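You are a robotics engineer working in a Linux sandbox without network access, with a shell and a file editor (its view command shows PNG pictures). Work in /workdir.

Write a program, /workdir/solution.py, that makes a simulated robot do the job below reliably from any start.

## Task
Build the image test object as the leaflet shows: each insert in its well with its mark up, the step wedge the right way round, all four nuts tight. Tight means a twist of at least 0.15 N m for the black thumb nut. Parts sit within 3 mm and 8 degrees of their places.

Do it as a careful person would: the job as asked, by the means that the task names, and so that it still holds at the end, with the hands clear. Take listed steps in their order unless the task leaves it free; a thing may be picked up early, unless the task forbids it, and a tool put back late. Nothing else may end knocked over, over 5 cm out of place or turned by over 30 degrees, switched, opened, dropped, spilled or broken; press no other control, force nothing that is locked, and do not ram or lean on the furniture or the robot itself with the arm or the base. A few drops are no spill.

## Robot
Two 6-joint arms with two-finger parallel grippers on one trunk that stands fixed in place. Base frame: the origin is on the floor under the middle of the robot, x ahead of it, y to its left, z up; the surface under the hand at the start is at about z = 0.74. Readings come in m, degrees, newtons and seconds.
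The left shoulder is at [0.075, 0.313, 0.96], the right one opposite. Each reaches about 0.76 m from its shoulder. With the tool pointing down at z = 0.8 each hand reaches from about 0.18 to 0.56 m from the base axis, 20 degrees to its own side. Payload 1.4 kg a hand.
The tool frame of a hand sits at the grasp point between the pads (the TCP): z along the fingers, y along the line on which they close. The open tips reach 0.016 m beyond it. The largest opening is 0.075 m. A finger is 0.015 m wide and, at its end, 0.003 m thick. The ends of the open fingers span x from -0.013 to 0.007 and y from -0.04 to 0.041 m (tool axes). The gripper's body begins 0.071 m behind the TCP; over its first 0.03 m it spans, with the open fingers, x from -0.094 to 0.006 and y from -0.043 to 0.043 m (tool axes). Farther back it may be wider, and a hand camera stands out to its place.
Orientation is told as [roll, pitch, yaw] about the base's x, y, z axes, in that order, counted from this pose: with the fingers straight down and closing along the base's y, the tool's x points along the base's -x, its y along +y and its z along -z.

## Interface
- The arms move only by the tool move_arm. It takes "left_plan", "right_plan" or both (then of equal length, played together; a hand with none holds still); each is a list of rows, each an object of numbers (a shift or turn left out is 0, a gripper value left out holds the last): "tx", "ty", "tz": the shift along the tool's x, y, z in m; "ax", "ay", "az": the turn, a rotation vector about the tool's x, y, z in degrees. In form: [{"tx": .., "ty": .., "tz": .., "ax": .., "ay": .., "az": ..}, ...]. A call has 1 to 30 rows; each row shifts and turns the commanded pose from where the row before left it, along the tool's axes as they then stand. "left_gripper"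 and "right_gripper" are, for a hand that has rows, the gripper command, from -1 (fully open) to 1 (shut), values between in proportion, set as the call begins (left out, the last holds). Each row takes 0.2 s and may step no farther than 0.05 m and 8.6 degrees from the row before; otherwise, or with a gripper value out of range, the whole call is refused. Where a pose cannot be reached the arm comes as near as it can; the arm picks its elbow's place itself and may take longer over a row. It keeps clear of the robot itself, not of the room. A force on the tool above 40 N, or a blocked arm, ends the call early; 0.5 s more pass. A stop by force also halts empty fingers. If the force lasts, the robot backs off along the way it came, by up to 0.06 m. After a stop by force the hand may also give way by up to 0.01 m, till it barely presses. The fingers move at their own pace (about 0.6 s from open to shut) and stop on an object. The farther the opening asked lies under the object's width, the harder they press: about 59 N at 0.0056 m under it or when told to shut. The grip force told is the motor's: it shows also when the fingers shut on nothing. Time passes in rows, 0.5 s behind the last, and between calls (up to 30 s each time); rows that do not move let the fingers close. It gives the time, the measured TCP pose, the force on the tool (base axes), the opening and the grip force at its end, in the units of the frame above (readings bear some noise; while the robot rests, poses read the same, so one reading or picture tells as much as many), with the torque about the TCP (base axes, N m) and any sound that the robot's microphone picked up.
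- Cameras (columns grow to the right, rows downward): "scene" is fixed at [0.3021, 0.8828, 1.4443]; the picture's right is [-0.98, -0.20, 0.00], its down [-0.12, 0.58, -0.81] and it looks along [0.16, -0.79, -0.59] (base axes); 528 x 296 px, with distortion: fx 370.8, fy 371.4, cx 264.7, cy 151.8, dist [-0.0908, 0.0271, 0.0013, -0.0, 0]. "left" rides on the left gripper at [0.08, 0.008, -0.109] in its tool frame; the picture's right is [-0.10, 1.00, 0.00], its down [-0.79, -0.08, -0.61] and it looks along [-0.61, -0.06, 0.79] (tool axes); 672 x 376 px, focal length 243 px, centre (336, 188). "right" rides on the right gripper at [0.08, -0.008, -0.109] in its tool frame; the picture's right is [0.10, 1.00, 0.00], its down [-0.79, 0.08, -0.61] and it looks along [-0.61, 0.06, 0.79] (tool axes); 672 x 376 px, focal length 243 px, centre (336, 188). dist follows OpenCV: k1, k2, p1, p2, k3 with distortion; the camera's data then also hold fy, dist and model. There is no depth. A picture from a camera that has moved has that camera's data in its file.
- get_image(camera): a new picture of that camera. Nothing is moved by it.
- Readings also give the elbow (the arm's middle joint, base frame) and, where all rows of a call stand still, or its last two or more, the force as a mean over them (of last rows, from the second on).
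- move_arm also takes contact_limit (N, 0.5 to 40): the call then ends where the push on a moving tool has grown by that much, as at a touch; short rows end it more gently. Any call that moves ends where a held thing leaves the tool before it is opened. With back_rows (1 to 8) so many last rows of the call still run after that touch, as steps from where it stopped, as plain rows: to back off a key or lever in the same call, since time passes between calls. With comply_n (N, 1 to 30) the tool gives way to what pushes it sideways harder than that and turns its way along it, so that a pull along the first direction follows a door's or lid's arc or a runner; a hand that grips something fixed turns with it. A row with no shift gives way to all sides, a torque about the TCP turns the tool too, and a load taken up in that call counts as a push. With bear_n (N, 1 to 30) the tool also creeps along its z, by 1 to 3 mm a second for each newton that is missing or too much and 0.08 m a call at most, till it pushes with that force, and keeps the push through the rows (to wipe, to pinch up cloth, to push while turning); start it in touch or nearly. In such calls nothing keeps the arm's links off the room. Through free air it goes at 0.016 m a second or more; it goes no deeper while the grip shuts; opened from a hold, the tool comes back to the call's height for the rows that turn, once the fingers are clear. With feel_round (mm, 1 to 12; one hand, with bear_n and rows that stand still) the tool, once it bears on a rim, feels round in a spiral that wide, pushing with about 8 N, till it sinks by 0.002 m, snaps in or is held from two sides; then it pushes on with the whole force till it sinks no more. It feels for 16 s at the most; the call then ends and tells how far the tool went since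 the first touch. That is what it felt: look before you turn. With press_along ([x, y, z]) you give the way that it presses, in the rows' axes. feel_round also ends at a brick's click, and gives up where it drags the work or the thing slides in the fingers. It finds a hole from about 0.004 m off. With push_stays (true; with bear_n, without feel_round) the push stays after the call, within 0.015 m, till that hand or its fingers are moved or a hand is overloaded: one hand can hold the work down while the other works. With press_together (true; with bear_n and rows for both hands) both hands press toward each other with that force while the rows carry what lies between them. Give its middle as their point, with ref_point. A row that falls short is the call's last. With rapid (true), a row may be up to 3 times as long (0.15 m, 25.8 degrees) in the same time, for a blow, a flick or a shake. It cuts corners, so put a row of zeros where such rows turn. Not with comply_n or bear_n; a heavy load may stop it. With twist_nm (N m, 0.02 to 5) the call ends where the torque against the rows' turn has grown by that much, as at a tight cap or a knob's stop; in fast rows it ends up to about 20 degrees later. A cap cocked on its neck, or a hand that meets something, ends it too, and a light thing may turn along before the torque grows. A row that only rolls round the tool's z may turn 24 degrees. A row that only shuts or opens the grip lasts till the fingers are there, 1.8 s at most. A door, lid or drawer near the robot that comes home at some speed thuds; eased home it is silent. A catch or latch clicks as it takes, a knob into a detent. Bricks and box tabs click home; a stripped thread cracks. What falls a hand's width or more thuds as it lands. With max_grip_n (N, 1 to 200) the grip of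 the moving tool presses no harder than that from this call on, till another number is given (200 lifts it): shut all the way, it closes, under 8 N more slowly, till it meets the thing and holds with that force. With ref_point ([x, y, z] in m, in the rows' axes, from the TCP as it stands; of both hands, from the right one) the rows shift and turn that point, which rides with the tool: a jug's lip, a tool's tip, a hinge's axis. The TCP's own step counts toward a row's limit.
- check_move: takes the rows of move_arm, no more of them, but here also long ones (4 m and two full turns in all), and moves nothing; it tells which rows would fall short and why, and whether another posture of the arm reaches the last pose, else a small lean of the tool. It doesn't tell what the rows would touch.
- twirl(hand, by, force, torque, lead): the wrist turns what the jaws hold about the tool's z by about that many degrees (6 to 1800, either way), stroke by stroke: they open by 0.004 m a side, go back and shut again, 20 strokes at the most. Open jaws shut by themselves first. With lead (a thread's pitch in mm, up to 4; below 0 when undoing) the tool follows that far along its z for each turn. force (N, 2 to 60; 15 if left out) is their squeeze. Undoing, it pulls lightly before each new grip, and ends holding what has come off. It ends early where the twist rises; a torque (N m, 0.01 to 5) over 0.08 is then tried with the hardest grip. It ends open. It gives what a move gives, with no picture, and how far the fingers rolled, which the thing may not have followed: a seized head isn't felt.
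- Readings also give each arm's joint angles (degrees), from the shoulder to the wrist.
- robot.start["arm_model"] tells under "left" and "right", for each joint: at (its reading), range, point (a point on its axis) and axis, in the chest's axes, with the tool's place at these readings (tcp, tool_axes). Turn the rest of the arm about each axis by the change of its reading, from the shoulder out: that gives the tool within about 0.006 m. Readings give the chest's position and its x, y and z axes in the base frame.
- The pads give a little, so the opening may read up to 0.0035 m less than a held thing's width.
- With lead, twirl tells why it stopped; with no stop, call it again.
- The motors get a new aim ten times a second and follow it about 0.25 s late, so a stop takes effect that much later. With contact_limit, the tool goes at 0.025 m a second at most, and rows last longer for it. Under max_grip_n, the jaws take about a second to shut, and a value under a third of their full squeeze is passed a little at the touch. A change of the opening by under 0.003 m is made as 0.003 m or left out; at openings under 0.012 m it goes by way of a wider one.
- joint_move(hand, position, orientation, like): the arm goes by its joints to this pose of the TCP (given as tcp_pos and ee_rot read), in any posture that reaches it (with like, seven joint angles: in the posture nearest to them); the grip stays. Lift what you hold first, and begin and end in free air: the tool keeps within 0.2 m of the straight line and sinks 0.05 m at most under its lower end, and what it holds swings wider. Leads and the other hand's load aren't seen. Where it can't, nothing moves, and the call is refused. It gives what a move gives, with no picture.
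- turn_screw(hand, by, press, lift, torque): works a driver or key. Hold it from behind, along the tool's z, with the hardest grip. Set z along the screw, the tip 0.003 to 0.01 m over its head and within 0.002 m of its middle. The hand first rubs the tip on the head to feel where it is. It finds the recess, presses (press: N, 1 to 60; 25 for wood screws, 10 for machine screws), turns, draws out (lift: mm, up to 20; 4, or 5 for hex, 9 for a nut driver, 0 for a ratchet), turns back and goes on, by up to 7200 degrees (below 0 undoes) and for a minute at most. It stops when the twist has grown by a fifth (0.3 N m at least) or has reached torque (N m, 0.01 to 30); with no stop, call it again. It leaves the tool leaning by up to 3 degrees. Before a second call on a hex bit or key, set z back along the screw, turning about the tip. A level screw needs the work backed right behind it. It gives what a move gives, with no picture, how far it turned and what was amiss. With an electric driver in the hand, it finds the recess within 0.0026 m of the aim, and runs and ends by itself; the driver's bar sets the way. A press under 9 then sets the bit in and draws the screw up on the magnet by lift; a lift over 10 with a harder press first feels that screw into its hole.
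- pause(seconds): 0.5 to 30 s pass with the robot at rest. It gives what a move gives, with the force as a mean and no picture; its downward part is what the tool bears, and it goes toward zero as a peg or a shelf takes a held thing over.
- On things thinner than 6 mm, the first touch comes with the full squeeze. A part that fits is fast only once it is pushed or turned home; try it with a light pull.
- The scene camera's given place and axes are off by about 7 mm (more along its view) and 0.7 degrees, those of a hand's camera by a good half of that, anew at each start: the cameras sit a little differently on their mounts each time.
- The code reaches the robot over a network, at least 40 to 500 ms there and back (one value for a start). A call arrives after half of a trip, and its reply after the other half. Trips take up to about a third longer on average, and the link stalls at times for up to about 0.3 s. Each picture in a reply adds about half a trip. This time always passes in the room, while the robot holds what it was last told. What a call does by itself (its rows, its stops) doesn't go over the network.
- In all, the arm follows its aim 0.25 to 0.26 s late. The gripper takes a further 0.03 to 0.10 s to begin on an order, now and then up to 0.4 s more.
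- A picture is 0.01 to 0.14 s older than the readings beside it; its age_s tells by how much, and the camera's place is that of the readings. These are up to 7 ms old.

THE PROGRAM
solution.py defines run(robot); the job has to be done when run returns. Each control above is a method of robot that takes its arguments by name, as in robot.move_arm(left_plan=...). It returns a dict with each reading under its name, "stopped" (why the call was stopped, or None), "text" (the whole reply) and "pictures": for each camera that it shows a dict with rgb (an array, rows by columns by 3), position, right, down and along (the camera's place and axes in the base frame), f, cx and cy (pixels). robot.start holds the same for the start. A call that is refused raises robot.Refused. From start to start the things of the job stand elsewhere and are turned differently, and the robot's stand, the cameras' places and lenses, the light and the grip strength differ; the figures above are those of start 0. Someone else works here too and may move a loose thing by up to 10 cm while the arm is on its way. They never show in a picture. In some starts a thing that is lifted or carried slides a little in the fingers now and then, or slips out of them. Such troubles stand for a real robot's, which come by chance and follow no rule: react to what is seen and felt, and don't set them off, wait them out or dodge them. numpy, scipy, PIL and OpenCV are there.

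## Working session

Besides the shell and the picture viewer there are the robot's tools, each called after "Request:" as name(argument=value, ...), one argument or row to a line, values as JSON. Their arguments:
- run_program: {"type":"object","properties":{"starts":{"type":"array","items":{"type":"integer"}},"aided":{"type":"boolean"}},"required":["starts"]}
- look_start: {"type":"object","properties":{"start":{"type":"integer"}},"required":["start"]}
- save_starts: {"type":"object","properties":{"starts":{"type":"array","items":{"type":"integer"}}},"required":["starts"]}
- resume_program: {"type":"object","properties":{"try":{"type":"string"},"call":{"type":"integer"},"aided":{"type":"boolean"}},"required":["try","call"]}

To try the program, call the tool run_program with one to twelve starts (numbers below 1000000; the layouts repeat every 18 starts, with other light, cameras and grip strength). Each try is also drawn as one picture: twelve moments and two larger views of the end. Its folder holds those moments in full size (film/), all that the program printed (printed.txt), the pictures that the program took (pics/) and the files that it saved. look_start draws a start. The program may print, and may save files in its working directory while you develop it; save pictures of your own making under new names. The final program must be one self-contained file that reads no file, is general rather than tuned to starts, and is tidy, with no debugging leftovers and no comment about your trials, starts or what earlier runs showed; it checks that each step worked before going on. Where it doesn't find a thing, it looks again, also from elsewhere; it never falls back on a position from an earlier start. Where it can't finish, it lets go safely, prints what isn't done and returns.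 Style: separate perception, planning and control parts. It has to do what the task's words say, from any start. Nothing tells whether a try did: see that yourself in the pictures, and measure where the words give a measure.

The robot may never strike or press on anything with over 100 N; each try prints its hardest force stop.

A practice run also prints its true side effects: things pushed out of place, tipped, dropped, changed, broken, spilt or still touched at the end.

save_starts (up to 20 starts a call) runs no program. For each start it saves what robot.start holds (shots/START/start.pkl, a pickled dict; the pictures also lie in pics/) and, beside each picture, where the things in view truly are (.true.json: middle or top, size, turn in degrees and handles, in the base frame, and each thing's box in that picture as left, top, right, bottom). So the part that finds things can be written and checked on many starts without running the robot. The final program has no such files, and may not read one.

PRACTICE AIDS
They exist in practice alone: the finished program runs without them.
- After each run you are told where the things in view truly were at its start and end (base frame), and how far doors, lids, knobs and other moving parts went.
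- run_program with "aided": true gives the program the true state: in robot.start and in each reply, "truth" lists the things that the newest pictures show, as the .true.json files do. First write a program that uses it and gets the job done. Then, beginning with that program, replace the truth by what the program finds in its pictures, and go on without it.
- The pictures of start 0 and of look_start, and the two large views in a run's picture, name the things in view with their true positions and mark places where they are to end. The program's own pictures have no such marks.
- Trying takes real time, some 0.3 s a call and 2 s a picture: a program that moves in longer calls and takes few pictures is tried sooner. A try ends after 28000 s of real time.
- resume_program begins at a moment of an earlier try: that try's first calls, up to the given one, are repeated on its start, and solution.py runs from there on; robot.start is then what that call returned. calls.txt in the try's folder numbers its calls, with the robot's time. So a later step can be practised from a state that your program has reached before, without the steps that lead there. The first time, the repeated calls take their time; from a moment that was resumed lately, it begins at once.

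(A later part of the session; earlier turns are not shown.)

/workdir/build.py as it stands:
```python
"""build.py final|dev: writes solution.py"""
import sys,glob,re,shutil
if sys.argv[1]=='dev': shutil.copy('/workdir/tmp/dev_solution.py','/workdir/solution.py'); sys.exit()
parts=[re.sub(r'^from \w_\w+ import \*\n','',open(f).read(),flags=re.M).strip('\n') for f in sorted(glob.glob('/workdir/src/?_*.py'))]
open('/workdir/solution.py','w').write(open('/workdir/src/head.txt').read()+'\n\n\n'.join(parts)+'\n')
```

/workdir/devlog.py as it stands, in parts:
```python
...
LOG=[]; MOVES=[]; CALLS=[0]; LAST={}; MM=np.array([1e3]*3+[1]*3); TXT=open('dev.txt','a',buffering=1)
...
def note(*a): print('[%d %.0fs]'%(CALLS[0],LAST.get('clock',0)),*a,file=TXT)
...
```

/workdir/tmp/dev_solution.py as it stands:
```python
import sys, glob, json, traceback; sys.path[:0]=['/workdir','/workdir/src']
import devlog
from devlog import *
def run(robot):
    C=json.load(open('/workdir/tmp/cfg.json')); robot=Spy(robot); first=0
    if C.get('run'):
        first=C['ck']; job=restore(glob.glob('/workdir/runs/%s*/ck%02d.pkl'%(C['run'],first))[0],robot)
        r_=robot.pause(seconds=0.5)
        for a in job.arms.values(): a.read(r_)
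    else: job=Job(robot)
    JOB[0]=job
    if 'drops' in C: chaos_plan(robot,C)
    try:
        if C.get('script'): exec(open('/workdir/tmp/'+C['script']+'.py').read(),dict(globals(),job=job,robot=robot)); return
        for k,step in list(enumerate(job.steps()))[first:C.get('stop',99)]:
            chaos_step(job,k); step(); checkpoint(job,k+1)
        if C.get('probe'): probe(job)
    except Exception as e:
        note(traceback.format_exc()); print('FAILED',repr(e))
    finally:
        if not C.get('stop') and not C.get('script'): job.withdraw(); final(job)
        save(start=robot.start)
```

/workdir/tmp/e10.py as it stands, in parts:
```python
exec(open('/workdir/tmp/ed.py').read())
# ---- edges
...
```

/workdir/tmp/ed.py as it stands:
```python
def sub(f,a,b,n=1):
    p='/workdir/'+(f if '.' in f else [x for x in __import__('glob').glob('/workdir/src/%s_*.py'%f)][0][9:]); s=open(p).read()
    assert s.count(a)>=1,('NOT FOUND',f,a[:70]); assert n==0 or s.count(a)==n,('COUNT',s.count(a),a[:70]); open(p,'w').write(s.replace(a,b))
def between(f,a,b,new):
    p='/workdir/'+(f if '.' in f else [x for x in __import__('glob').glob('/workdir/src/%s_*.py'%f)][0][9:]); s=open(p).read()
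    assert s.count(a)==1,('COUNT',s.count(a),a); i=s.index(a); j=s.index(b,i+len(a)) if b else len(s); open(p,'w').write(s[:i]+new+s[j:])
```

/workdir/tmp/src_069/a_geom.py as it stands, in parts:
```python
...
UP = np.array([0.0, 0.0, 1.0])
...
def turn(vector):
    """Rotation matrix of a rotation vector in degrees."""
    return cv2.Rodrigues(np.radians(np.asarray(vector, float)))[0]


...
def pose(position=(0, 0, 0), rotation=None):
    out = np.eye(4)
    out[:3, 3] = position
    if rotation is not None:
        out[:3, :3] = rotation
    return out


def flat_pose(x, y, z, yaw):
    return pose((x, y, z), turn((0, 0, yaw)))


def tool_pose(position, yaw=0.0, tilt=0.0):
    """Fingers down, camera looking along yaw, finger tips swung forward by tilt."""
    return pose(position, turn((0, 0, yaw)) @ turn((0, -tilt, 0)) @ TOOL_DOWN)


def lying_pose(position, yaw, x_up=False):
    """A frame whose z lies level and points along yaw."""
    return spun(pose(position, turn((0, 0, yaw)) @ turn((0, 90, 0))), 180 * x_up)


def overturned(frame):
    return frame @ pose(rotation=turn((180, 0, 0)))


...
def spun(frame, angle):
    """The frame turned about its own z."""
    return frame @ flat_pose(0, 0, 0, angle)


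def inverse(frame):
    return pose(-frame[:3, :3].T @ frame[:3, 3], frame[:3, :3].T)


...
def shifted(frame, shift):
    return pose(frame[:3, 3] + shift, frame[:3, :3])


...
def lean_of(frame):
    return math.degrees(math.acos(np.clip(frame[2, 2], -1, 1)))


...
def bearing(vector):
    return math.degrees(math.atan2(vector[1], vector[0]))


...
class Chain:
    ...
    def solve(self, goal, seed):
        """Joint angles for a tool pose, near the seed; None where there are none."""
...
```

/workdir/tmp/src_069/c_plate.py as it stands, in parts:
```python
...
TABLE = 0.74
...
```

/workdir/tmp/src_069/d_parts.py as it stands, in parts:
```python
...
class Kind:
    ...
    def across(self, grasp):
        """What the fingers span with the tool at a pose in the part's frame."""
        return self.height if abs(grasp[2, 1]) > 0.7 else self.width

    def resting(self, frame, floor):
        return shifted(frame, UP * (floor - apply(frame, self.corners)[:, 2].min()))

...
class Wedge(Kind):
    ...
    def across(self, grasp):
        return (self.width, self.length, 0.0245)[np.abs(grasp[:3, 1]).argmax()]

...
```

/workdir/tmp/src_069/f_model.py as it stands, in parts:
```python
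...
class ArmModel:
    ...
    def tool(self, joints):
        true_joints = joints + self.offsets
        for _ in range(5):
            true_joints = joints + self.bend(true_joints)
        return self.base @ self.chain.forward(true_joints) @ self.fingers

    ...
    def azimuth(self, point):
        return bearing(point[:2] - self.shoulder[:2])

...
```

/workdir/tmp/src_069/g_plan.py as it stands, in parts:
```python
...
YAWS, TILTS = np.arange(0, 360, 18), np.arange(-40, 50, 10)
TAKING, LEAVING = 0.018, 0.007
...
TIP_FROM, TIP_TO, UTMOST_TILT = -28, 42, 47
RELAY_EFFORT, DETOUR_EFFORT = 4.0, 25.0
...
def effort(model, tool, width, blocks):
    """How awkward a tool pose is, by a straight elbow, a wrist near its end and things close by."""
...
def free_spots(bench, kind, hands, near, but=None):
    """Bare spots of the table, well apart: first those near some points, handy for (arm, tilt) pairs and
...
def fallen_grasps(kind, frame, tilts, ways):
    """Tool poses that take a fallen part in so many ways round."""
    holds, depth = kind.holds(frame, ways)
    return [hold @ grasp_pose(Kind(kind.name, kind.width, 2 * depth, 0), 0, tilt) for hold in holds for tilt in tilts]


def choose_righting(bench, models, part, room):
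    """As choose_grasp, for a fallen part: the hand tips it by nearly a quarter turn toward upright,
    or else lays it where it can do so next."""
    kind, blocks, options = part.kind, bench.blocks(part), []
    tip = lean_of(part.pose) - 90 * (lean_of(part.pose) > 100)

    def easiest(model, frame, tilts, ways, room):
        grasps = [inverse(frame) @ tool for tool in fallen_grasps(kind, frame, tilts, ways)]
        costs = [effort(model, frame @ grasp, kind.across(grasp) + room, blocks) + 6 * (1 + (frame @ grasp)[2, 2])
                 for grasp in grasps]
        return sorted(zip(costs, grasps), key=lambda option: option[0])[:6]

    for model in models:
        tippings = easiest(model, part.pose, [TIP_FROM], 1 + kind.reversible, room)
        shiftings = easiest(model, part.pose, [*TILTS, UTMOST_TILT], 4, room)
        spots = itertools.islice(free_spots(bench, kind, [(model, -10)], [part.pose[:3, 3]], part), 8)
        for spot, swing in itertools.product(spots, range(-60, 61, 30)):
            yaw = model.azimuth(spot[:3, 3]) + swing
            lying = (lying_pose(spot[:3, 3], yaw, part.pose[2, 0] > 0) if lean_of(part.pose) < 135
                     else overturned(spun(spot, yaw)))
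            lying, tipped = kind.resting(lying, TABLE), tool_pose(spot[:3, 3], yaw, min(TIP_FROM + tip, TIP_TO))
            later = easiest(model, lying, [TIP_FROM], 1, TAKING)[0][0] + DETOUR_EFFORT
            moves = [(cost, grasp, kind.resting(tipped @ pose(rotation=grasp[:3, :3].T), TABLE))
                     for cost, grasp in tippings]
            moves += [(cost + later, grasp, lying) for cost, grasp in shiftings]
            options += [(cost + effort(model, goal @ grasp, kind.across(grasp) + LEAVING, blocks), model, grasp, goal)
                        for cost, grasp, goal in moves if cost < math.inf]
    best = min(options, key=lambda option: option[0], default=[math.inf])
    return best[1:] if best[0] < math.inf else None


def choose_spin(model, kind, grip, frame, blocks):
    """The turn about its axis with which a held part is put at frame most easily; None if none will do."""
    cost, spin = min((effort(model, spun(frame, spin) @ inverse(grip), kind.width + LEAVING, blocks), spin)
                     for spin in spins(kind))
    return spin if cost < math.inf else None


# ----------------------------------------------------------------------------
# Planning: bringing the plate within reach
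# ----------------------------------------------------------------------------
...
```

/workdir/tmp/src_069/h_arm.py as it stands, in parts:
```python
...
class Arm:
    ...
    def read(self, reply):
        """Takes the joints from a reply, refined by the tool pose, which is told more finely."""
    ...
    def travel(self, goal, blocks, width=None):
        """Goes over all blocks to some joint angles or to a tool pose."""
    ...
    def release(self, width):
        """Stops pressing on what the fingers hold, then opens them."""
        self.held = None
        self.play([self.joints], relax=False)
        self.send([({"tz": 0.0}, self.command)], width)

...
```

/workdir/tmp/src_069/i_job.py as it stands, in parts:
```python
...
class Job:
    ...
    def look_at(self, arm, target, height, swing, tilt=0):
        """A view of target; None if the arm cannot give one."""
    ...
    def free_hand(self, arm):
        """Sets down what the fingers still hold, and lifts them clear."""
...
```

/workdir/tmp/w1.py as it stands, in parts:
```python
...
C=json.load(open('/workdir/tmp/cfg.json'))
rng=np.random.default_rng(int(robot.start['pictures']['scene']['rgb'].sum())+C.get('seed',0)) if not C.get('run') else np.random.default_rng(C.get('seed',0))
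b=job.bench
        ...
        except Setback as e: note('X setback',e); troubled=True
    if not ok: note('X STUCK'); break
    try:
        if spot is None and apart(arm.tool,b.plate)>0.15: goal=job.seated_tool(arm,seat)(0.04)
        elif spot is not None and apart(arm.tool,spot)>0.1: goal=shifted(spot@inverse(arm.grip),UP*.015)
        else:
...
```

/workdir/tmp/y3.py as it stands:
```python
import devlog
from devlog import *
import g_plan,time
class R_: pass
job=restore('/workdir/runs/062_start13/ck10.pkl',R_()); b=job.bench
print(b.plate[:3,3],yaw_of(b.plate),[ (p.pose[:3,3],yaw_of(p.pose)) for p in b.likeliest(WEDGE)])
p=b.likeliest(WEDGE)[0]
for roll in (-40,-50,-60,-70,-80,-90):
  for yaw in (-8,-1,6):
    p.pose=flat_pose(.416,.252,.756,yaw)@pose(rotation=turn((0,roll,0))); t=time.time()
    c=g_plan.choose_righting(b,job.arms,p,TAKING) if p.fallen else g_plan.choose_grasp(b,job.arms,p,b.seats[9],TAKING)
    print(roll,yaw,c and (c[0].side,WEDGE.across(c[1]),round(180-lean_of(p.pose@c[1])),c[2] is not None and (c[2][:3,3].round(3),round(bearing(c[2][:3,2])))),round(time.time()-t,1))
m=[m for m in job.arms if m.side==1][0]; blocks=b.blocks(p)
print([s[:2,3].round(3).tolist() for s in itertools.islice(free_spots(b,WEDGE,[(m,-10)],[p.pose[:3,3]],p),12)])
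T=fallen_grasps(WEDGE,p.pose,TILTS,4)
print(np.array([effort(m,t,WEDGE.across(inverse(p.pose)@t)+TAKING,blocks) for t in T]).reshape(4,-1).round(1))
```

```bash
cd /workdir; cat > tmp/e1.py <<'E'
exec(open('tmp/ed.py').read())
between('g','def choose_righting','def choose_spin','''def choose_righting(bench, models, part, room):
    """As choose_grasp, for a fallen part: the hand tips it by nearly a quarter turn toward upright, tips it
    back if it only leans toward the robot, or else lays it where it can be tipped next."""
    kind, blocks, options = part.kind, bench.blocks(part), []
    tip = lean_of(part.pose) - 90 * (lean_of(part.pose) > 100)

    def easiest(model, frame, tilts, ways, room):
        grasps = [inverse(frame) @ tool for tool in fallen_grasps(kind, frame, tilts, ways)]
        costs = [effort(model, frame @ grasp, kind.across(grasp) + room, blocks) + 6 * (1 + (frame @ grasp)[2, 2])
                 for grasp in grasps]
        return sorted(zip(costs, grasps), key=lambda option: option[0])[:6]

    def tipped(takes, tool):
        return [(cost, grasp, kind.resting(tool @ pose(rotation=grasp[:3, :3].T), TABLE)) for cost, grasp in takes]

    def laid(model, takes, place, yaw):
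        lying = (lying_pose(place, yaw, part.pose[2, 0] > 0) if lean_of(part.pose) < 135
                 else overturned(flat_pose(*place, yaw)))
        askew = pose(place, turn((0, 0, yaw - bearing(part.pose[:3, 2]))) @ part.pose[:3, :3])
        later = easiest(model, kind.resting(lying, TABLE), [TIP_FROM], 1, TAKING)[0][0]
        return [(cost + later + detours * DETOUR_EFFORT, grasp, kind.resting(goal, TABLE))
                for cost, grasp in takes for detours, goal in ((1, lying), (2, askew))]

    for model in models:
        tippings = easiest(model, part.pose, [TIP_FROM], 1 + kind.reversible, room)
        backings = easiest(model, part.pose, [TIP_TO], 2, room)
        shiftings = easiest(model, part.pose, [*TILTS, UTMOST_TILT], 4, room)
        spots = itertools.islice(free_spots(bench, kind, [(model, -10)], [part.pose[:3, 3]], part), 8)
        for spot, swing in itertools.product(spots, range(-60, 61, 30)):
            place, yaw = spot[:3, 3], model.azimuth(spot[:3, 3]) + swing
            moves = tipped(tippings, tool_pose(place, yaw, min(TIP_FROM + tip, TIP_TO)))
            moves += [move for move in tipped(backings, tool_pose(place, yaw, max(TIP_TO - tip, TIP_FROM)))
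                      if lean_of(move[2]) < 12]
            options += [(cost + effort(model, goal @ grasp, kind.across(grasp) + LEAVING, blocks), model, grasp, goal)
                        for cost, grasp, goal in moves + laid(model, shiftings, place, yaw) if cost < math.inf]
    best = min(options, key=lambda option: option[0], default=[math.inf])
    return best[1:] if best[0] < math.inf else None


''')
s=open('tmp/w1.py').read()
s=s.replace("""    try:
        if spot is None and apart""","""    if C.get('rim'):
        try:
            d=np.array([-rng.uniform(.012,.04),rng.uniform(-.012,.02),rng.uniform(.012,.035)])
            goal=next((g for g in (shifted(spun(home,a+rng.uniform(-8,8)),d)@inverse(arm.grip) for a in (0,180)) if arm.model.solve(g,elbow=20) is not None),None)
            if goal is None: note('X other arm'); break
            arm.travel(goal,b.blocks()); arm.release(0.03); at=arm.tool[:3,3]; job.free_hand(arm); job.look_at(arm,at*(1,1,0)+UP*TABLE,0.19,0)
            t=next((t for t in LAST['get_image'].get('truth') or [] if 'wedge' in t['name']),None); note('X DROP',n,at*100,t and (t['centre'],t['yaw'],t['tilt'],t['foot_top_z']),'view',len(LOG))
        except Setback as e: note('X setback',e)
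        continue
    try:
        if spot is None and apart""")
s=s.replace("    if not ok: note('X STUCK'); break\n","    if not ok: note('X STUCK'); break\n    if n==C['n']-1: note('X END'); break\n")
open('tmp/w1.py','w').write(s)
E
python3 tmp/e1.py; sed -i 's/for yaw in (-8,-1,6)/for yaw in (-1,)/; s/(-40,-50,-60,-70,-80,-90)/(-50,-60,-70,-80,-90,-128,50,60,128)/' tmp/y3.py; ./r y3 | head -10; echo '{"script":"w1","n":7,"tries":6,"seed":2,"first":1,"rim":1}' > tmp/cfg.json; python3 build.py dev
```

```text
[ 0.3 -0.   0.8] -89.3398560040883 [(array([0.4, 0.3, 0.8]), -0.6441629586779349)]
-50 -1 (1, 0.072, 42, (array([0.3, 0.4, 0.8]), -31)) 0.7
-60 -1 (1, 0.072, 42, (array([0.3, 0.4, 0.8]), -114)) 0.7
-70 -1 (1, 0.072, 42, (array([0.3, 0.4, 0.8]), -38)) 0.7
-80 -1 (1, 0.072, 42, (array([0.3, 0.4, 0.8]), -166)) 0.7
-90 -1 (1, 0.0245, 0, (array([0.3, 0.3, 0.7]), -59)) 0.7
-128 -1 (1, 0.072, 10, (array([0.3, 0.3, 0.7]), 61)) 0.7
50 -1 (1, 0.072, 10, (array([0.3, 0.4, 0.7]), 14)) 0.9
60 -1 (1, 0.072, 10, (array([0.3, 0.4, 0.7]), 14)) 1.0
128 -1 (1, 0.072, 20, (array([0.3, 0.4, 0.7]), 14)) 1.0
```

Request:
run_program(
  starts=[13,0,5,7,8,16,6,10],
  aided=true,
)

```text
start 13: the program ran to its end; ended at 535 s after 232 calls; force stops 0; side effects: ip wedge is still touched; picture: runs/070_start13/film.png
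truly, at the start (base frame, m): pink insert plate middle [0.485, 0.04, 0.766], turned -101.0 degrees; blue fibre insert middle [0.542, 0.288, 0.758], turned -92.0 degrees; yellow speck insert middle [0.648, 0.351, 0.758], turned -92.0 degrees; green mass insert middle [0.592, 0.221, 0.758], turned -92.0 degrees; green mass insert middle [0.646, 0.285, 0.758], turned -92.0 degrees; blue fibre insert middle [0.596, 0.353, 0.758], turned -92.0 degrees; yellow speck insert middle [0.54, 0.222, 0.758], turned -92.0 degrees; yellow speck insert middle [0.594, 0.287, 0.758], turned -92.0 degrees; green mass insert middle [0.544, 0.354, 0.758], turned -92.0 degrees; blue fibre insert middle [0.644, 0.219, 0.758], turned -92.0 degrees; step wedge middle [0.437, 0.255, 0.758], turned -2.0 degrees; clear cover plate middle [0.545, -0.176, 0.753], turned 0.0 degrees; red contrast plug middle [0.357, -0.199, 0.751], turned -97.0 degrees; white spacer middle [0.492, 0.356, 0.753], turned -92.0 degrees; white spacer middle [0.49, 0.29, 0.753], turned -92.0 degrees; white spacer middle [0.488, 0.224, 0.753], turned -92.0 degrees
truly, at the end (base frame, m): pink insert plate middle [0.323, -0.022, 0.766], turned -91.0 degrees; blue fibre insert middle [0.542, 0.288, 0.758], turned -92.0 degrees; yellow speck insert middle [0.648, 0.351, 0.758], turned -92.0 degrees; green mass insert middle [0.592, 0.221, 0.758], turned -92.0 degrees; green mass insert middle [0.646, 0.285, 0.758], turned -92.0 degrees; blue fibre insert middle [0.596, 0.353, 0.758], turned -92.0 degrees; yellow speck insert middle [0.54, 0.222, 0.758], turned -92.0 degrees; yellow speck insert middle [0.594, 0.287, 0.758], turned -92.0 degrees; green mass insert middle [0.544, 0.354, 0.758], turned -92.0 degrees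; blue fibre insert middle [0.644, 0.219, 0.758], turned -92.0 degrees; step wedge middle [0.417, 0.249, 0.758], turned 3.0 degrees; clear cover plate middle [0.545, -0.176, 0.753], turned 0.0 degrees; red contrast plug middle [0.357, -0.199, 0.751], turned -97.0 degrees; white spacer middle [0.492, 0.356, 0.753], turned -92.0 degrees; white spacer middle [0.49, 0.29, 0.753], turned -92.0 degrees; white spacer middle [0.488, 0.224, 0.753], turned -92.0 degrees

start 0: the program ran to its end; ended at 612 s after 267 calls; force stops 0; side effects: ip wedge is still touched; picture: runs/070_start0/film.png
truly, at the start (base frame, m): pink insert plate middle [0.534, 0.039, 0.766], turned 111.0 degrees; blue fibre insert middle [0.545, 0.29, 0.758], turned -90.0 degrees; yellow speck insert middle [0.649, 0.356, 0.758], turned -90.0 degrees; green mass insert middle [0.597, 0.224, 0.758], turned -90.0 degrees; green mass insert middle [0.649, 0.29, 0.758], turned -90.0 degrees; blue fibre insert middle [0.597, 0.356, 0.758], turned -90.0 degrees; yellow speck insert middle [0.545, 0.224, 0.758], turned -90.0 degrees; yellow speck insert middle [0.597, 0.29, 0.758], turned -90.0 degrees; green mass insert middle [0.545, 0.356, 0.758], turned -90.0 degrees; blue fibre insert middle [0.649, 0.224, 0.758], turned -90.0 degrees; step wedge middle [0.441, 0.254, 0.758], turned 0.0 degrees; clear cover plate middle [0.545, -0.176, 0.753], turned 0.0 degrees; red contrast plug middle [0.282, -0.231, 0.751], turned 0.0 degrees; white spacer middle [0.493, 0.356, 0.753], turned -90.0 degrees; white spacer middle [0.493, 0.29, 0.753], turned -90.0 degrees; white spacer middle [0.493, 0.224, 0.753], turned -90.0 degrees
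truly, at the end (base frame, m): pink insert plate middle [0.359, -0.007, 0.766], turned 102.0 degrees; blue fibre insert middle [0.546, 0.29, 0.758], turned -90.0 degrees; yellow speck insert middle [0.65, 0.356, 0.758], turned -90.0 degrees; green mass insert middle [0.598, 0.224, 0.758], turned -90.0 degrees; green mass insert middle [0.65, 0.29, 0.758], turned -90.0 degrees; blue fibre insert middle [0.598, 0.356, 0.758], turned -90.0 degrees; yellow speck insert middle [0.546, 0.224, 0.758], turned -90.0 degrees; yellow speck insert middle [0.598, 0.29, 0.758], turned -90.0 degrees; green mass insert middle [0.546, 0.356, 0.758], turned -90.0 degrees; blue fibre insert middle [0.65, 0.224, 0.758], turned -90.0 degrees; step wedge middle [0.364, 0.445, 0.754], turned -151.0 degrees; clear cover plate middle [0.545, -0.176, 0.753], turned 0.0 degrees; white spacer middle [0.494, 0.356, 0.753], turned -90.0 degrees; white spacer middle [0.494, 0.29, 0.753], turned -90.0 degrees; white spacer middle [0.494, 0.224, 0.753], turned -90.0 degrees; black thumb nut middle [0.649, -0.284, 0.751], turned -90.0 degrees

start 5: the program ran to its end; ended at 703 s after 302 calls; force stops 0; side effects: ip wedge is still touched; picture: runs/070_start5/film.png
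truly, at the start (base frame, m): pink insert plate middle [0.462, -0.017, 0.766], turned 108.0 degrees; blue fibre insert middle [0.545, 0.24, 0.758], turned -90.0 degrees; yellow speck insert middle [0.649, 0.306, 0.758], turned -90.0 degrees; green mass insert middle [0.597, 0.174, 0.758], turned -90.0 degrees; green mass insert middle [0.649, 0.24, 0.758], turned -90.0 degrees; blue fibre insert middle [0.597, 0.306, 0.758], turned -90.0 degrees; yellow speck insert middle [0.545, 0.174, 0.758], turned -90.0 degrees; yellow speck insert middle [0.597, 0.24, 0.758], turned -90.0 degrees; green mass insert middle [0.545, 0.306, 0.758], turned -90.0 degrees; blue fibre insert middle [0.649, 0.174, 0.758], turned -90.0 degrees; step wedge middle [0.441, 0.204, 0.758], turned 0.0 degrees; clear cover plate middle [0.545, -0.226, 0.753], turned 0.0 degrees; red contrast plug middle [0.282, -0.229, 0.751], turned 0.0 degrees; white spacer middle [0.493, 0.306, 0.753], turned -90.0 degrees; white spacer middle [0.493, 0.24, 0.753], turned -90.0 degrees; white spacer middle [0.493, 0.174, 0.753], turned -90.0 degrees
truly, at the end (base frame, m): pink insert plate middle [0.333, 0.003, 0.766], turned 100.0 degrees; yellow speck insert middle [0.649, 0.306, 0.758], turned -90.0 degrees; green mass insert middle [0.597, 0.174, 0.758], turned -90.0 degrees; green mass insert middle [0.649, 0.24, 0.758], turned -90.0 degrees; blue fibre insert middle [0.597, 0.306, 0.758], turned -90.0 degrees; yellow speck insert middle [0.545, 0.174, 0.758], turned -90.0 degrees; yellow speck insert middle [0.597, 0.24, 0.758], turned -90.0 degrees; blue fibre insert middle [0.649, 0.174, 0.758], turned -90.0 degrees; step wedge middle [0.365, 0.386, 0.754], turned -164.0 degrees; clear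 cover plate middle [0.545, -0.226, 0.753], turned 0.0 degrees; red contrast plug middle [0.282, -0.229, 0.751], turned 0.0 degrees; white spacer middle [0.441, 0.306, 0.753], turned -90.0 degrees; black thumb nut middle [0.649, -0.334, 0.751], turned -90.0 degrees; black thumb nut middle [0.597, -0.334, 0.751], turned -90.0 degrees; black thumb nut middle [0.545, -0.334, 0.751], turned -90.0 degrees; black thumb nut middle [0.493, -0.334, 0.751], turned -90.0 degrees

start 7: the program ran to its end; ended at 625 s after 276 calls; force stops 0; side effects: ip wedge is still touched; picture: runs/070_start7/film.png
truly, at the start (base frame, m): pink insert plate middle [0.478, -0.064, 0.766], turned -81.0 degrees; blue fibre insert middle [0.545, 0.19, 0.758], turned -90.0 degrees; yellow speck insert middle [0.649, 0.256, 0.758], turned -90.0 degrees; green mass insert middle [0.597, 0.124, 0.758], turned -90.0 degrees; green mass insert middle [0.649, 0.19, 0.758], turned -90.0 degrees; blue fibre insert middle [0.597, 0.256, 0.758], turned -90.0 degrees; yellow speck insert middle [0.545, 0.124, 0.758], turned -90.0 degrees; yellow speck insert middle [0.597, 0.19, 0.758], turned -90.0 degrees; green mass insert middle [0.545, 0.256, 0.758], turned -90.0 degrees; blue fibre insert middle [0.649, 0.124, 0.758], turned -90.0 degrees; step wedge middle [0.441, 0.154, 0.758], turned 0.0 degrees; clear cover plate middle [0.545, -0.276, 0.753], turned 0.0 degrees; red contrast plug middle [0.319, -0.384, 0.751], turned 58.0 degrees; white spacer middle [0.493, 0.256, 0.753], turned -90.0 degrees; white spacer middle [0.493, 0.19, 0.753], turned -90.0 degrees; white spacer middle [0.493, 0.124, 0.753], turned -90.0 degrees
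truly, at the end (base frame, m): pink insert plate middle [0.343, -0.001, 0.766], turned -81.0 degrees; blue fibre insert middle [0.545, 0.19, 0.758], turned -90.0 degrees; yellow speck insert middle [0.649, 0.256, 0.758], turned -90.0 degrees; green mass insert middle [0.597, 0.124, 0.758], turned -90.0 degrees; green mass insert middle [0.649, 0.19, 0.758], turned -90.0 degrees; blue fibre insert middle [0.597, 0.256, 0.758], turned -90.0 degrees; yellow speck insert middle [0.545, 0.124, 0.758], turned -90.0 degrees; yellow speck insert middle [0.597, 0.19, 0.758], turned -90.0 degrees; green mass insert middle [0.545, 0.256, 0.758], turned -90.0 degrees; blue fibre insert middle [0.649, 0.124, 0.758], turned -90.0 degrees; step wedge middle [0.39, 0.15, 0.754], turned 10.0 degrees; clear cover plate middle [0.545, -0.276, 0.753], turned 0.0 degrees; red contrast plug middle [0.319, -0.384, 0.751], turned 58.0 degrees; white spacer middle [0.493, 0.256, 0.753], turned -90.0 degrees; white spacer middle [0.493, 0.19, 0.753], turned -90.0 degrees; white spacer middle [0.493, 0.124, 0.753], turned -90.0 degrees

start 8: the program ran to its end; ended at 555 s after 254 calls; force stops 0; side effects: ip wedge is still touched; picture: runs/070_start8/film.png
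truly, at the start (base frame, m): pink insert plate middle [0.457, -0.084, 0.766], turned -162.0 degrees; blue fibre insert middle [0.547, 0.166, 0.758], turned -86.0 degrees; yellow speck insert middle [0.646, 0.239, 0.758], turned -86.0 degrees; green mass insert middle [0.604, 0.104, 0.758], turned -86.0 degrees; green mass insert middle [0.651, 0.174, 0.758], turned -86.0 degrees; blue fibre insert middle [0.594, 0.236, 0.758], turned -86.0 degrees; yellow speck insert middle [0.552, 0.1, 0.758], turned -86.0 degrees; yellow speck insert middle [0.599, 0.17, 0.758], turned -86.0 degrees; green mass insert middle [0.542, 0.232, 0.758], turned -86.0 degrees; blue fibre insert middle [0.655, 0.108, 0.758], turned -86.0 degrees; step wedge middle [0.446, 0.123, 0.758], turned 4.0 degrees; clear cover plate middle [0.545, -0.276, 0.753], turned 0.0 degrees; red contrast plug middle [0.304, -0.333, 0.751], turned -118.0 degrees; white spacer middle [0.49, 0.228, 0.753], turned -86.0 degrees; white spacer middle [0.495, 0.162, 0.753], turned -86.0 degrees; white spacer middle [0.5, 0.096, 0.753], turned -86.0 degrees
truly, at the end (base frame, m): pink insert plate middle [0.328, -0.023, 0.766], turned -93.0 degrees; blue fibre insert middle [0.545, 0.169, 0.758], turned -87.0 degrees; yellow speck insert middle [0.646, 0.24, 0.758], turned -87.0 degrees; green mass insert middle [0.601, 0.106, 0.758], turned -87.0 degrees; green mass insert middle [0.649, 0.174, 0.758], turned -87.0 degrees; blue fibre insert middle [0.594, 0.237, 0.758], turned -87.0 degrees; yellow speck insert middle [0.549, 0.103, 0.758], turned -87.0 degrees; yellow speck insert middle [0.597, 0.172, 0.758], turned -87.0 degrees; green mass insert middle [0.542, 0.235, 0.758], turned -87.0 degrees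; blue fibre insert middle [0.653, 0.108, 0.758], turned -87.0 degrees; step wedge middle [0.392, 0.362, 0.754], turned -168.0 degrees; clear cover plate middle [0.545, -0.276, 0.753], turned 0.0 degrees; red contrast plug middle [0.304, -0.333, 0.751], turned -118.0 degrees; white spacer middle [0.49, 0.232, 0.753], turned -87.0 degrees; white spacer middle [0.494, 0.166, 0.753], turned -87.0 degrees; white spacer middle [0.497, 0.1, 0.753], turned -87.0 degrees

start 16: the program ran to its end; ended at 396 s after 173 calls; force stops 0; side effects: ip wedge is still touched; picture: runs/070_start16/film.png
truly, at the start (base frame, m): pink insert plate middle [0.508, 0.04, 0.766], turned -106.0 degrees; blue fibre insert middle [0.549, 0.284, 0.758], turned -89.0 degrees; yellow speck insert middle [0.652, 0.351, 0.758], turned -89.0 degrees; green mass insert middle [0.602, 0.218, 0.758], turned -89.0 degrees; green mass insert middle [0.653, 0.285, 0.758], turned -89.0 degrees; blue fibre insert middle [0.6, 0.35, 0.758], turned -89.0 degrees; yellow speck insert middle [0.55, 0.218, 0.758], turned -89.0 degrees; yellow speck insert middle [0.601, 0.284, 0.758], turned -89.0 degrees; green mass insert middle [0.548, 0.35, 0.758], turned -89.0 degrees; blue fibre insert middle [0.654, 0.219, 0.758], turned -89.0 degrees; step wedge middle [0.445, 0.246, 0.758], turned 1.0 degrees; clear cover plate middle [0.545, -0.176, 0.753], turned 0.0 degrees; red contrast plug middle [0.33, -0.315, 0.751], turned 53.0 degrees; white spacer middle [0.496, 0.349, 0.753], turned -89.0 degrees; white spacer middle [0.497, 0.283, 0.753], turned -89.0 degrees; white spacer middle [0.498, 0.217, 0.753], turned -89.0 degrees
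truly, at the end (base frame, m): pink insert plate middle [0.356, -0.003, 0.766], turned -76.0 degrees; blue fibre insert middle [0.55, 0.284, 0.758], turned -89.0 degrees; yellow speck insert middle [0.653, 0.351, 0.758], turned -89.0 degrees; green mass insert middle [0.603, 0.219, 0.758], turned -89.0 degrees; green mass insert middle [0.654, 0.285, 0.758], turned -89.0 degrees; blue fibre insert middle [0.601, 0.351, 0.758], turned -89.0 degrees; yellow speck insert middle [0.551, 0.218, 0.758], turned -89.0 degrees; yellow speck insert middle [0.602, 0.285, 0.758], turned -89.0 degrees; green mass insert middle [0.549, 0.35, 0.758], turned -89.0 degrees; blue fibre insert middle [0.655, 0.219, 0.758], turned -89.0 degrees; step wedge middle [0.423, 0.265, 0.759], turned 1.0 degrees; clear cover plate middle [0.545, -0.176, 0.753], turned 0.0 degrees; red contrast plug middle [0.33, -0.315, 0.751], turned 53.0 degrees; white spacer middle [0.497, 0.349, 0.753], turned -89.0 degrees; white spacer middle [0.498, 0.283, 0.753], turned -89.0 degrees; white spacer middle [0.499, 0.217, 0.753], turned -89.0 degrees
FAILED ValueError('matmul: Input operand 0 does not have enough dimensions (has 0, gufunc core with signature (n?,k),(k,m?)->(n?,m?) requires 1)')

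start 6: the program ran to its end; ended at 589 s after 254 calls; force stops 0; side effects: ip wedge is still touched; picture: runs/070_start6/film.png
truly, at the start (base frame, m): pink insert plate middle [0.504, 0.044, 0.766], turned -93.0 degrees; blue fibre insert middle [0.551, 0.277, 0.758], turned -91.0 degrees; yellow speck insert middle [0.656, 0.34, 0.758], turned -91.0 degrees; green mass insert middle [0.601, 0.21, 0.758], turned -91.0 degrees; green mass insert middle [0.655, 0.274, 0.758], turned -91.0 degrees; blue fibre insert middle [0.604, 0.342, 0.758], turned -91.0 degrees; yellow speck insert middle [0.549, 0.211, 0.758], turned -91.0 degrees; yellow speck insert middle [0.603, 0.276, 0.758], turned -91.0 degrees; green mass insert middle [0.552, 0.343, 0.758], turned -91.0 degrees; blue fibre insert middle [0.653, 0.208, 0.758], turned -91.0 degrees; step wedge middle [0.446, 0.243, 0.758], turned -1.0 degrees; clear cover plate middle [0.561, -0.168, 0.753], turned -1.0 degrees; red contrast plug middle [0.33, -0.184, 0.751], turned 27.0 degrees; white spacer middle [0.501, 0.344, 0.753], turned -91.0 degrees; white spacer middle [0.499, 0.278, 0.753], turned -91.0 degrees; white spacer middle [0.497, 0.212, 0.753], turned -91.0 degrees
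truly, at the end (base frame, m): pink insert plate middle [0.335, -0.022, 0.766], turned -93.0 degrees; blue fibre insert middle [0.551, 0.277, 0.758], turned -91.0 degrees; yellow speck insert middle [0.656, 0.34, 0.758], turned -91.0 degrees; green mass insert middle [0.601, 0.21, 0.758], turned -91.0 degrees; green mass insert middle [0.655, 0.274, 0.758], turned -91.0 degrees; blue fibre insert middle [0.604, 0.342, 0.758], turned -91.0 degrees; yellow speck insert middle [0.549, 0.211, 0.758], turned -91.0 degrees; yellow speck insert middle [0.603, 0.276, 0.758], turned -91.0 degrees; green mass insert middle [0.552, 0.343, 0.758], turned -91.0 degrees; blue fibre insert middle [0.653, 0.208, 0.758], turned -91.0 degrees; step wedge middle [0.428, 0.238, 0.758], turned 8.0 degrees; clear cover plate middle [0.561, -0.168, 0.753], turned -1.0 degrees; white spacer middle [0.501, 0.344, 0.753], turned -91.0 degrees; white spacer middle [0.499, 0.278, 0.753], turned -91.0 degrees; white spacer middle [0.514, 0.206, 0.751], turned -113.0 degrees; white spacer middle [0.449, 0.345, 0.753], turned -91.0 degrees

start 10: the program ran to its end; ended at 232 s after 117 calls; force stops 0; side effects: ip wedge is still touched; picture: runs/070_start10/film.png
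truly, at the start (base frame, m): pink insert plate middle [0.45, -0.059, 0.766], turned 86.0 degrees; blue fibre insert middle [0.545, 0.19, 0.758], turned -90.0 degrees; yellow speck insert middle [0.649, 0.256, 0.758], turned -90.0 degrees; green mass insert middle [0.597, 0.124, 0.758], turned -90.0 degrees; green mass insert middle [0.649, 0.19, 0.758], turned -90.0 degrees; blue fibre insert middle [0.597, 0.256, 0.758], turned -90.0 degrees; yellow speck insert middle [0.545, 0.124, 0.758], turned -90.0 degrees; yellow speck insert middle [0.597, 0.19, 0.758], turned -90.0 degrees; green mass insert middle [0.545, 0.256, 0.758], turned -90.0 degrees; blue fibre insert middle [0.649, 0.124, 0.758], turned -90.0 degrees; step wedge middle [0.441, 0.154, 0.758], turned 0.0 degrees; clear cover plate middle [0.55, -0.277, 0.753], turned 3.0 degrees; red contrast plug middle [0.323, -0.352, 0.751], turned -147.0 degrees; white spacer middle [0.493, 0.256, 0.753], turned -90.0 degrees; white spacer middle [0.493, 0.19, 0.753], turned -90.0 degrees; white spacer middle [0.493, 0.124, 0.753], turned -90.0 degrees
truly, at the end (base frame, m): pink insert plate middle [0.326, -0.015, 0.766], turned 96.0 degrees; blue fibre insert middle [0.545, 0.19, 0.758], turned -90.0 degrees; yellow speck insert middle [0.649, 0.256, 0.758], turned -90.0 degrees; green mass insert middle [0.597, 0.124, 0.758], turned -90.0 degrees; green mass insert middle [0.649, 0.19, 0.758], turned -90.0 degrees; blue fibre insert middle [0.597, 0.256, 0.758], turned -90.0 degrees; yellow speck insert middle [0.545, 0.124, 0.758], turned -90.0 degrees; yellow speck insert middle [0.597, 0.19, 0.758], turned -90.0 degrees; green mass insert middle [0.545, 0.256, 0.758], turned -90.0 degrees;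 blue fibre insert middle [0.649, 0.124, 0.758], turned -90.0 degrees; step wedge middle [0.352, -0.243, 0.754], turned -170.0 degrees; clear cover plate middle [0.55, -0.277, 0.753], turned 3.0 degrees; red contrast plug middle [0.323, -0.352, 0.751], turned -147.0 degrees; white spacer middle [0.493, 0.256, 0.753], turned -90.0 degrees; white spacer middle [0.493, 0.19, 0.753], turned -90.0 degrees; white spacer middle [0.493, 0.124, 0.753], turned -90.0 degrees
```

```bash
cd /workdir; ./xw 070 | sed 's/; the commanded pose is now the measured one//g' | cut -c1-330
```

```text
== 070_start0
[81]  
 DROP0 ([0.377, 0.26, 0.748], 153.0, 90 view 33 [96] righting move [105] righting move [118]  
 DROP1 ([0.373, 0.256, 0.748], 128.0, 90 view 38 [125]  is not where it was [140] righting move [149] righting move [162]  
 DROP2 ([0.389, 0.261, 0.754], -4.0, 0 view 45 [179]  
 DROP3 ([0.42, 0.266, 0.758], 3.0, 0 view 48 [196]  
 DROP4 ([0.434, 0.245, 0.752], 51.0, 90 view 51 [210] righting move [219] righting move [231]  
 DROP5 ([0.379, 0.248, 0.748], 121.0, 90 view 56 [238]  is not where it was [254] righting move [263] righting move [267] END 
== 070_start10
[87]  
 DROP0 ([0.368, 0.165, 0.748], 123.0, 90 view 35 [113] righting move [117] other arm 
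== 070_start13
[84]  
 DROP0 ([0.423, 0.272, 0.758], -5.0, 0 view 34 [104]  
 DROP1 ([0.452, 0.224, 0.752], -102.0, 90 view 38 [118] the fingers missed  [133] righting move [143] righting move [156]  
 DROP2 ([0.418, 0.263, 0.758], -1.0, 0 view 45 [173]  
 DROP3 ([0.409, 0.254, 0.758], -2.0, 55 view 48 [194] righting move [206]  
 DROP4 ([0.385, 0.26, 0.754], 10.0, 0 view 55 [223]  
 DROP5 ([0.416, 0.249, 0.758], 3.0, 0 view 58 [232] END 
== 070_start16
[84]  
 DROP0 ([0.379, 0.249, 0.748], 113.0, 90 view 34 [101] righting move [110] righting move [123]  
 DROP1 ([0.442, 0.253, 0.752], 39.0, 90 view 40 [137] righting move [146] righting move [158]  
 DROP2 ([0.417, 0.266, 0.759], 1.0, 47 view 45 [173 396s] Traceback (most recent call last): ValueError: matmul: Input operand 0 does not have enough dimensions (has 0, gufunc core with signature (n?,k),(k,m?)->(n?,m?) requires 1) 
== 070_start5
[77]  is not where it was [94]  
 DROP0 ([0.439, 0.216, 0.752], 33.0, 90 view 37 [114] righting move [123] righting move [135]  
 DROP1 ([0.431, 0.218, 0.752], 25.0, 90 view 45 [149] righting move [158] righting move [170]  
 DROP2 ([0.44, 0.207, 0.752], 45.0, 90 view 50 [177]  is not where it was [191] righting move [200] righting move [212]  
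 DROP3 ([0.416, 0.198, 0.757], 0.0, 63 view 57 [226] righting move [238]  
 DROP4 ([0.434, 0.212, 0.752], 36.0, 90 view 61 [252] righting move [261] righting move [273]  
 DROP5 ([0.377, 0.208, 0.748], 114.0, 90 view 66 [289] righting move [298] righting move [302] END 
== 070_start6
[84]  
 DROP0 ([0.435, 0.253, 0.752], 29.0, 90 view 34 [99] righting move [108] righting move [120]  
 DROP1 ([0.454, 0.243, 0.752], 56.0, 90 view 39 [134] righting move [143] righting move [155]  
 DROP2 ([0.485, 0.232, 0.752], 107.0, 90 view 44 [169] righting move [178] righting move [191]  
 DROP3 ([0.456, 0.245, 0.752], 54.0, 90 view 49 [207] righting move [216] righting move [228]  
 DROP4 ([0.428, 0.247, 0.758], 4.0, 0 view 55 [245]  
 DROP5 ([0.428, 0.238, 0.758], 8.0, 0 view 58 [254] END 
== 070_start7
[86]  
 DROP0 ([0.426, 0.144, 0.752], 49.0, 90 view 34 [100] righting move [109] righting move [114 230s] STOPPED stopped in row 10 (left hand): the held thing left the tool [114] stopped in row 10 (left hand): the held thing left the tool [131] righting move [140] righting move [153]  
 DROP2 ([0.418, 0.171, 0.758], 0.0, 0 view 44 [170]  
 DROP3 ([0.442, 0.151, 0.752], 53.0, 90 view 47 [177]  is not where it was [191] righting move [200] righting move [212]  
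 DROP4 ([0.444, 0.143, 0.752], 61.0, 90 view 54 [219]  is not where it was [235] righting move [244] righting move [256]  
 DROP5 ([0.39, 0.15, 0.754], 11.0, 0 view 62 [276] END 
== 070_start8
[88]  
 DROP0 ([0.447, 0.146, 0.752], -134.0, 90 view 34 [102] righting move [111] righting move [124]  
 DROP1 ([0.421, 0.119, 0.758], 3.0, 0 view 39 [140]  
 DROP2 ([0.444, 0.141, 0.752], 35.0, 90 view 42 [154] righting move [163] righting move [175]  
 DROP3 ([0.421, 0.141, 0.758], 4.0, 0 view 47 [192]  
 DROP4 ([0.454, 0.124, 0.752], 65.0, 90 view 50 [206] righting move [215] righting move [228]  
 DROP5 ([0.438, 0.127, 0.752], -123.0, 90 view 55 [241] righting move [250] righting move [254] END 
```

```bash
cd /workdir; tail -42 runs/070_start16/dev.txt | cut -c1-170
```

```text
[137 292s] grasp 90 step wedge [33.7 25.5 74.8] ('L', 62, array([33.6, 41.6]))
[138 297s]   move travel<take 12 miss [ 0.3 -0.6  0.6  0.2 -0.2 -0.1] w75.0 z784.8
[139 297s]  confirm step wedge True d [-2.4  1.  -1.6  0.2  0.   0.5] err [-10.4   5.1  -1.9]
[140 300s]   move slide<straddle<take 7 miss [ 0.  -0.   0.  -0.2 -0.  -0.1] w75.0 z757.6
[141 300s]   close w71.4 26.6
[142 307s]   move travel<set_down 25 miss [-1.8  0.5 -0.8 -0.   0.4  0.2] w71.4 z774.4
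[143 309s]   move slide<set_down 5 miss [ 1.9  1.3  2.5  0.3 -0.4  0. ] w71.4 z759.7
[144 309s]   move release<let_go<set_down 1 miss [-0.1  0.  -0.   0.   0.   0. ] w71.4 z759.7
[146 313s]   move rise<let_go<set_down 5 miss [-0.1  0.1  1.   0.1 -0.4 -0. ] w75.0 z806.0
[146 313s] X righting move
[146 313s] grasp 0 step wedge [33.8 41.7 75.5] ('L', 0, False)
[147 318s]   move travel<take 23 miss [ 0.4  0.6 -0.2  0.2  0.  -0. ] w34.0 z797.2
[148 318s]  confirm step wedge True d [-3.  -2.7 -1.8 -0.1 -0.1 -0.8] err [-11.    8.6  -0.3]
[149 321s]   move slide<straddle<take 8 miss [-0.7 -0.2 -0.6 -0.1  0.2  0. ] w34.0 z768.0
[150 323s]   close w15.6 27.4
[151 327s]   move travel 17 miss [ 1.2 -0.7  0.1 -0.2 -0.2  0. ] w15.6 z802.9
[152 328s]   move release 1 miss [ 0.4 -0.3 -0.3 -0.2 -0.1  0. ] w15.6 z802.6
[154 330s]   move release<free_hand 1 miss [-0.3 -0.6 -0.3 -0.   0.  -0. ] w29.6 z802.5
[156 333s]   move rise<free_hand 4 miss [-0.3 -0.6  0.2 -0.1 -0.1 -0. ] w36.7 z830.2
[158 337s] X DROP 2 [42.3 27.8 80.3] ([0.417, 0.266, 0.759], 1.0, 47, [0.743, 0.774]) view 45
[159 338s]   move release<free_hand<recover 1 miss [-0.1  0.  -0.1  0.   0.  -0. ] w74.7 z822.6
[161 340s]   move rise<free_hand<recover 2 miss [-0.9 -0.3 -1.  -0.1  0.3 -0.1] w74.7 z829.0
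[163 341s]  plate search<recover None None 
[165 354s]  plate search<recover None None 
[167 367s]  plate search<recover n105 q0.89 d[-1.3 -1.  -0.1  0.1 -0.1  0. ] err[-7.4  4.8 -3.1  0.3  0.3  0.1]
[169 377s]  plate search<recover n306 q0.90 d[-0.3 -1.8  2.5 -0.2  0.2 -0.1] err[-7.7  3.  -0.6  0.1  0.5 -0. ]
[169 377s] searched step wedge [(array([40.8, 26.9, 75.7]), 45, np.float64(0.9))]
[169 377s] grasp 45 step wedge [40.8 26.9 75.7] ('L', 0, False)
[170 392s]   move travel<take 23 miss [-2.1  0.3 -1.3 -0.1  0.4  0. ] w33.6 z793.6
[171 392s]  confirm step wedge True d [-0.5  3.9  0.1  1.8 -1.6  1.4] err [-9.7  6.9 -2.3]
[172 395s]   move slide<straddle<take 7 miss [-0.3 -1.  -1.1 -0.   0.3  0.1] w33.6 z765.9
[173 396s]   close w15.6 26.2
[173 396s] Traceback (most recent call last):
  File "solution.py", line 14, in run
    if C.get('script'): exec(open('/workdir/tmp/'+C['script']+'.py').read(),dict(globals(),job=job,robot=robot)); return
                        ~~~~^^^^^^^^^^^^^^^^^^^^^^^^^^^^^^^^^^^^^^^^^^^^^^^^^^^^^^^^^^^^^^^^^^^^^^^^^^^^^^^^^^^^
  File "<string>", line 32, in <module>
  File "/workdir/src/i_job.py", line 222, in set_down
    arm.travel(shifted(spot @ inverse(arm.grip), UP * 0.015), self.bench.blocks())
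                       ~~~~~^~~~~~~~~~~~~~~~~~~
ValueError: matmul: Input operand 0 does not have enough dimensions (has 0, gufunc core with signature (n?,k),(k,m?)->(n?,m?) requires 1)
```

```bash
cd /workdir && python3 build.py final && cp solution.py tmp/solution_071.py && wc -l solution.py && awk 'length>120' solution.py | head && diff tmp/solution_069.py solution.py; python3 -c "import ast;ast.parse(open('solution.py').read());import solution;print('ok')"
```

```text
2442 solution.py
1660,1661c1660,1661
<     """As choose_grasp, for a fallen part: the hand tips it by nearly a quarter turn toward upright,
<     or else lays it where it can do so next."""
---
>     """As choose_grasp, for a fallen part: the hand tips it by nearly a quarter turn toward upright, tips it
>     back if it only leans toward the robot, or else lays it where it can be tipped next."""
1670a1671,1681
>     def tipped(takes, tool):
>         return [(cost, grasp, kind.resting(tool @ pose(rotation=grasp[:3, :3].T), TABLE)) for cost, grasp in takes]
> 
>     def laid(model, takes, place, yaw):
>         lying = (lying_pose(place, yaw, part.pose[2, 0] > 0) if lean_of(part.pose) < 135
>                  else overturned(flat_pose(*place, yaw)))
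>         askew = pose(place, turn((0, 0, yaw - bearing(part.pose[:3, 2]))) @ part.pose[:3, :3])
>         later = easiest(model, kind.resting(lying, TABLE), [TIP_FROM], 1, TAKING)[0][0]
>         return [(cost + later + detours * DETOUR_EFFORT, grasp, kind.resting(goal, TABLE))
>                 for cost, grasp in takes for detours, goal in ((1, lying), (2, askew))]
> 
1672a1684
>         backings = easiest(model, part.pose, [TIP_TO], 2, room)
1676,1683c1688,1691
<             yaw = model.azimuth(spot[:3, 3]) + swing
<             lying = (lying_pose(spot[:3, 3], yaw, part.pose[2, 0] > 0) if lean_of(part.pose) < 135
<                      else overturned(spun(spot, yaw)))
<             lying, tipped = kind.resting(lying, TABLE), tool_pose(spot[:3, 3], yaw, min(TIP_FROM + tip, TIP_TO))
<             later = easiest(model, lying, [TIP_FROM], 1, TAKING)[0][0] + DETOUR_EFFORT
<             moves = [(cost, grasp, kind.resting(tipped @ pose(rotation=grasp[:3, :3].T), TABLE))
<                      for cost, grasp in tippings]
<             moves += [(cost + later, grasp, lying) for cost, grasp in shiftings]
---
>             place, yaw = spot[:3, 3], model.azimuth(spot[:3, 3]) + swing
>             moves = tipped(tippings, tool_pose(place, yaw, min(TIP_FROM + tip, TIP_TO)))
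>             moves += [move for move in tipped(backings, tool_pose(place, yaw, max(TIP_TO - tip, TIP_FROM)))
>                       if lean_of(move[2]) < 12]
1685c1693
<                         for cost, grasp, goal in moves if cost < math.inf]
---
>                         for cost, grasp, goal in moves + laid(model, shiftings, place, yaw) if cost < math.inf]
ok
```

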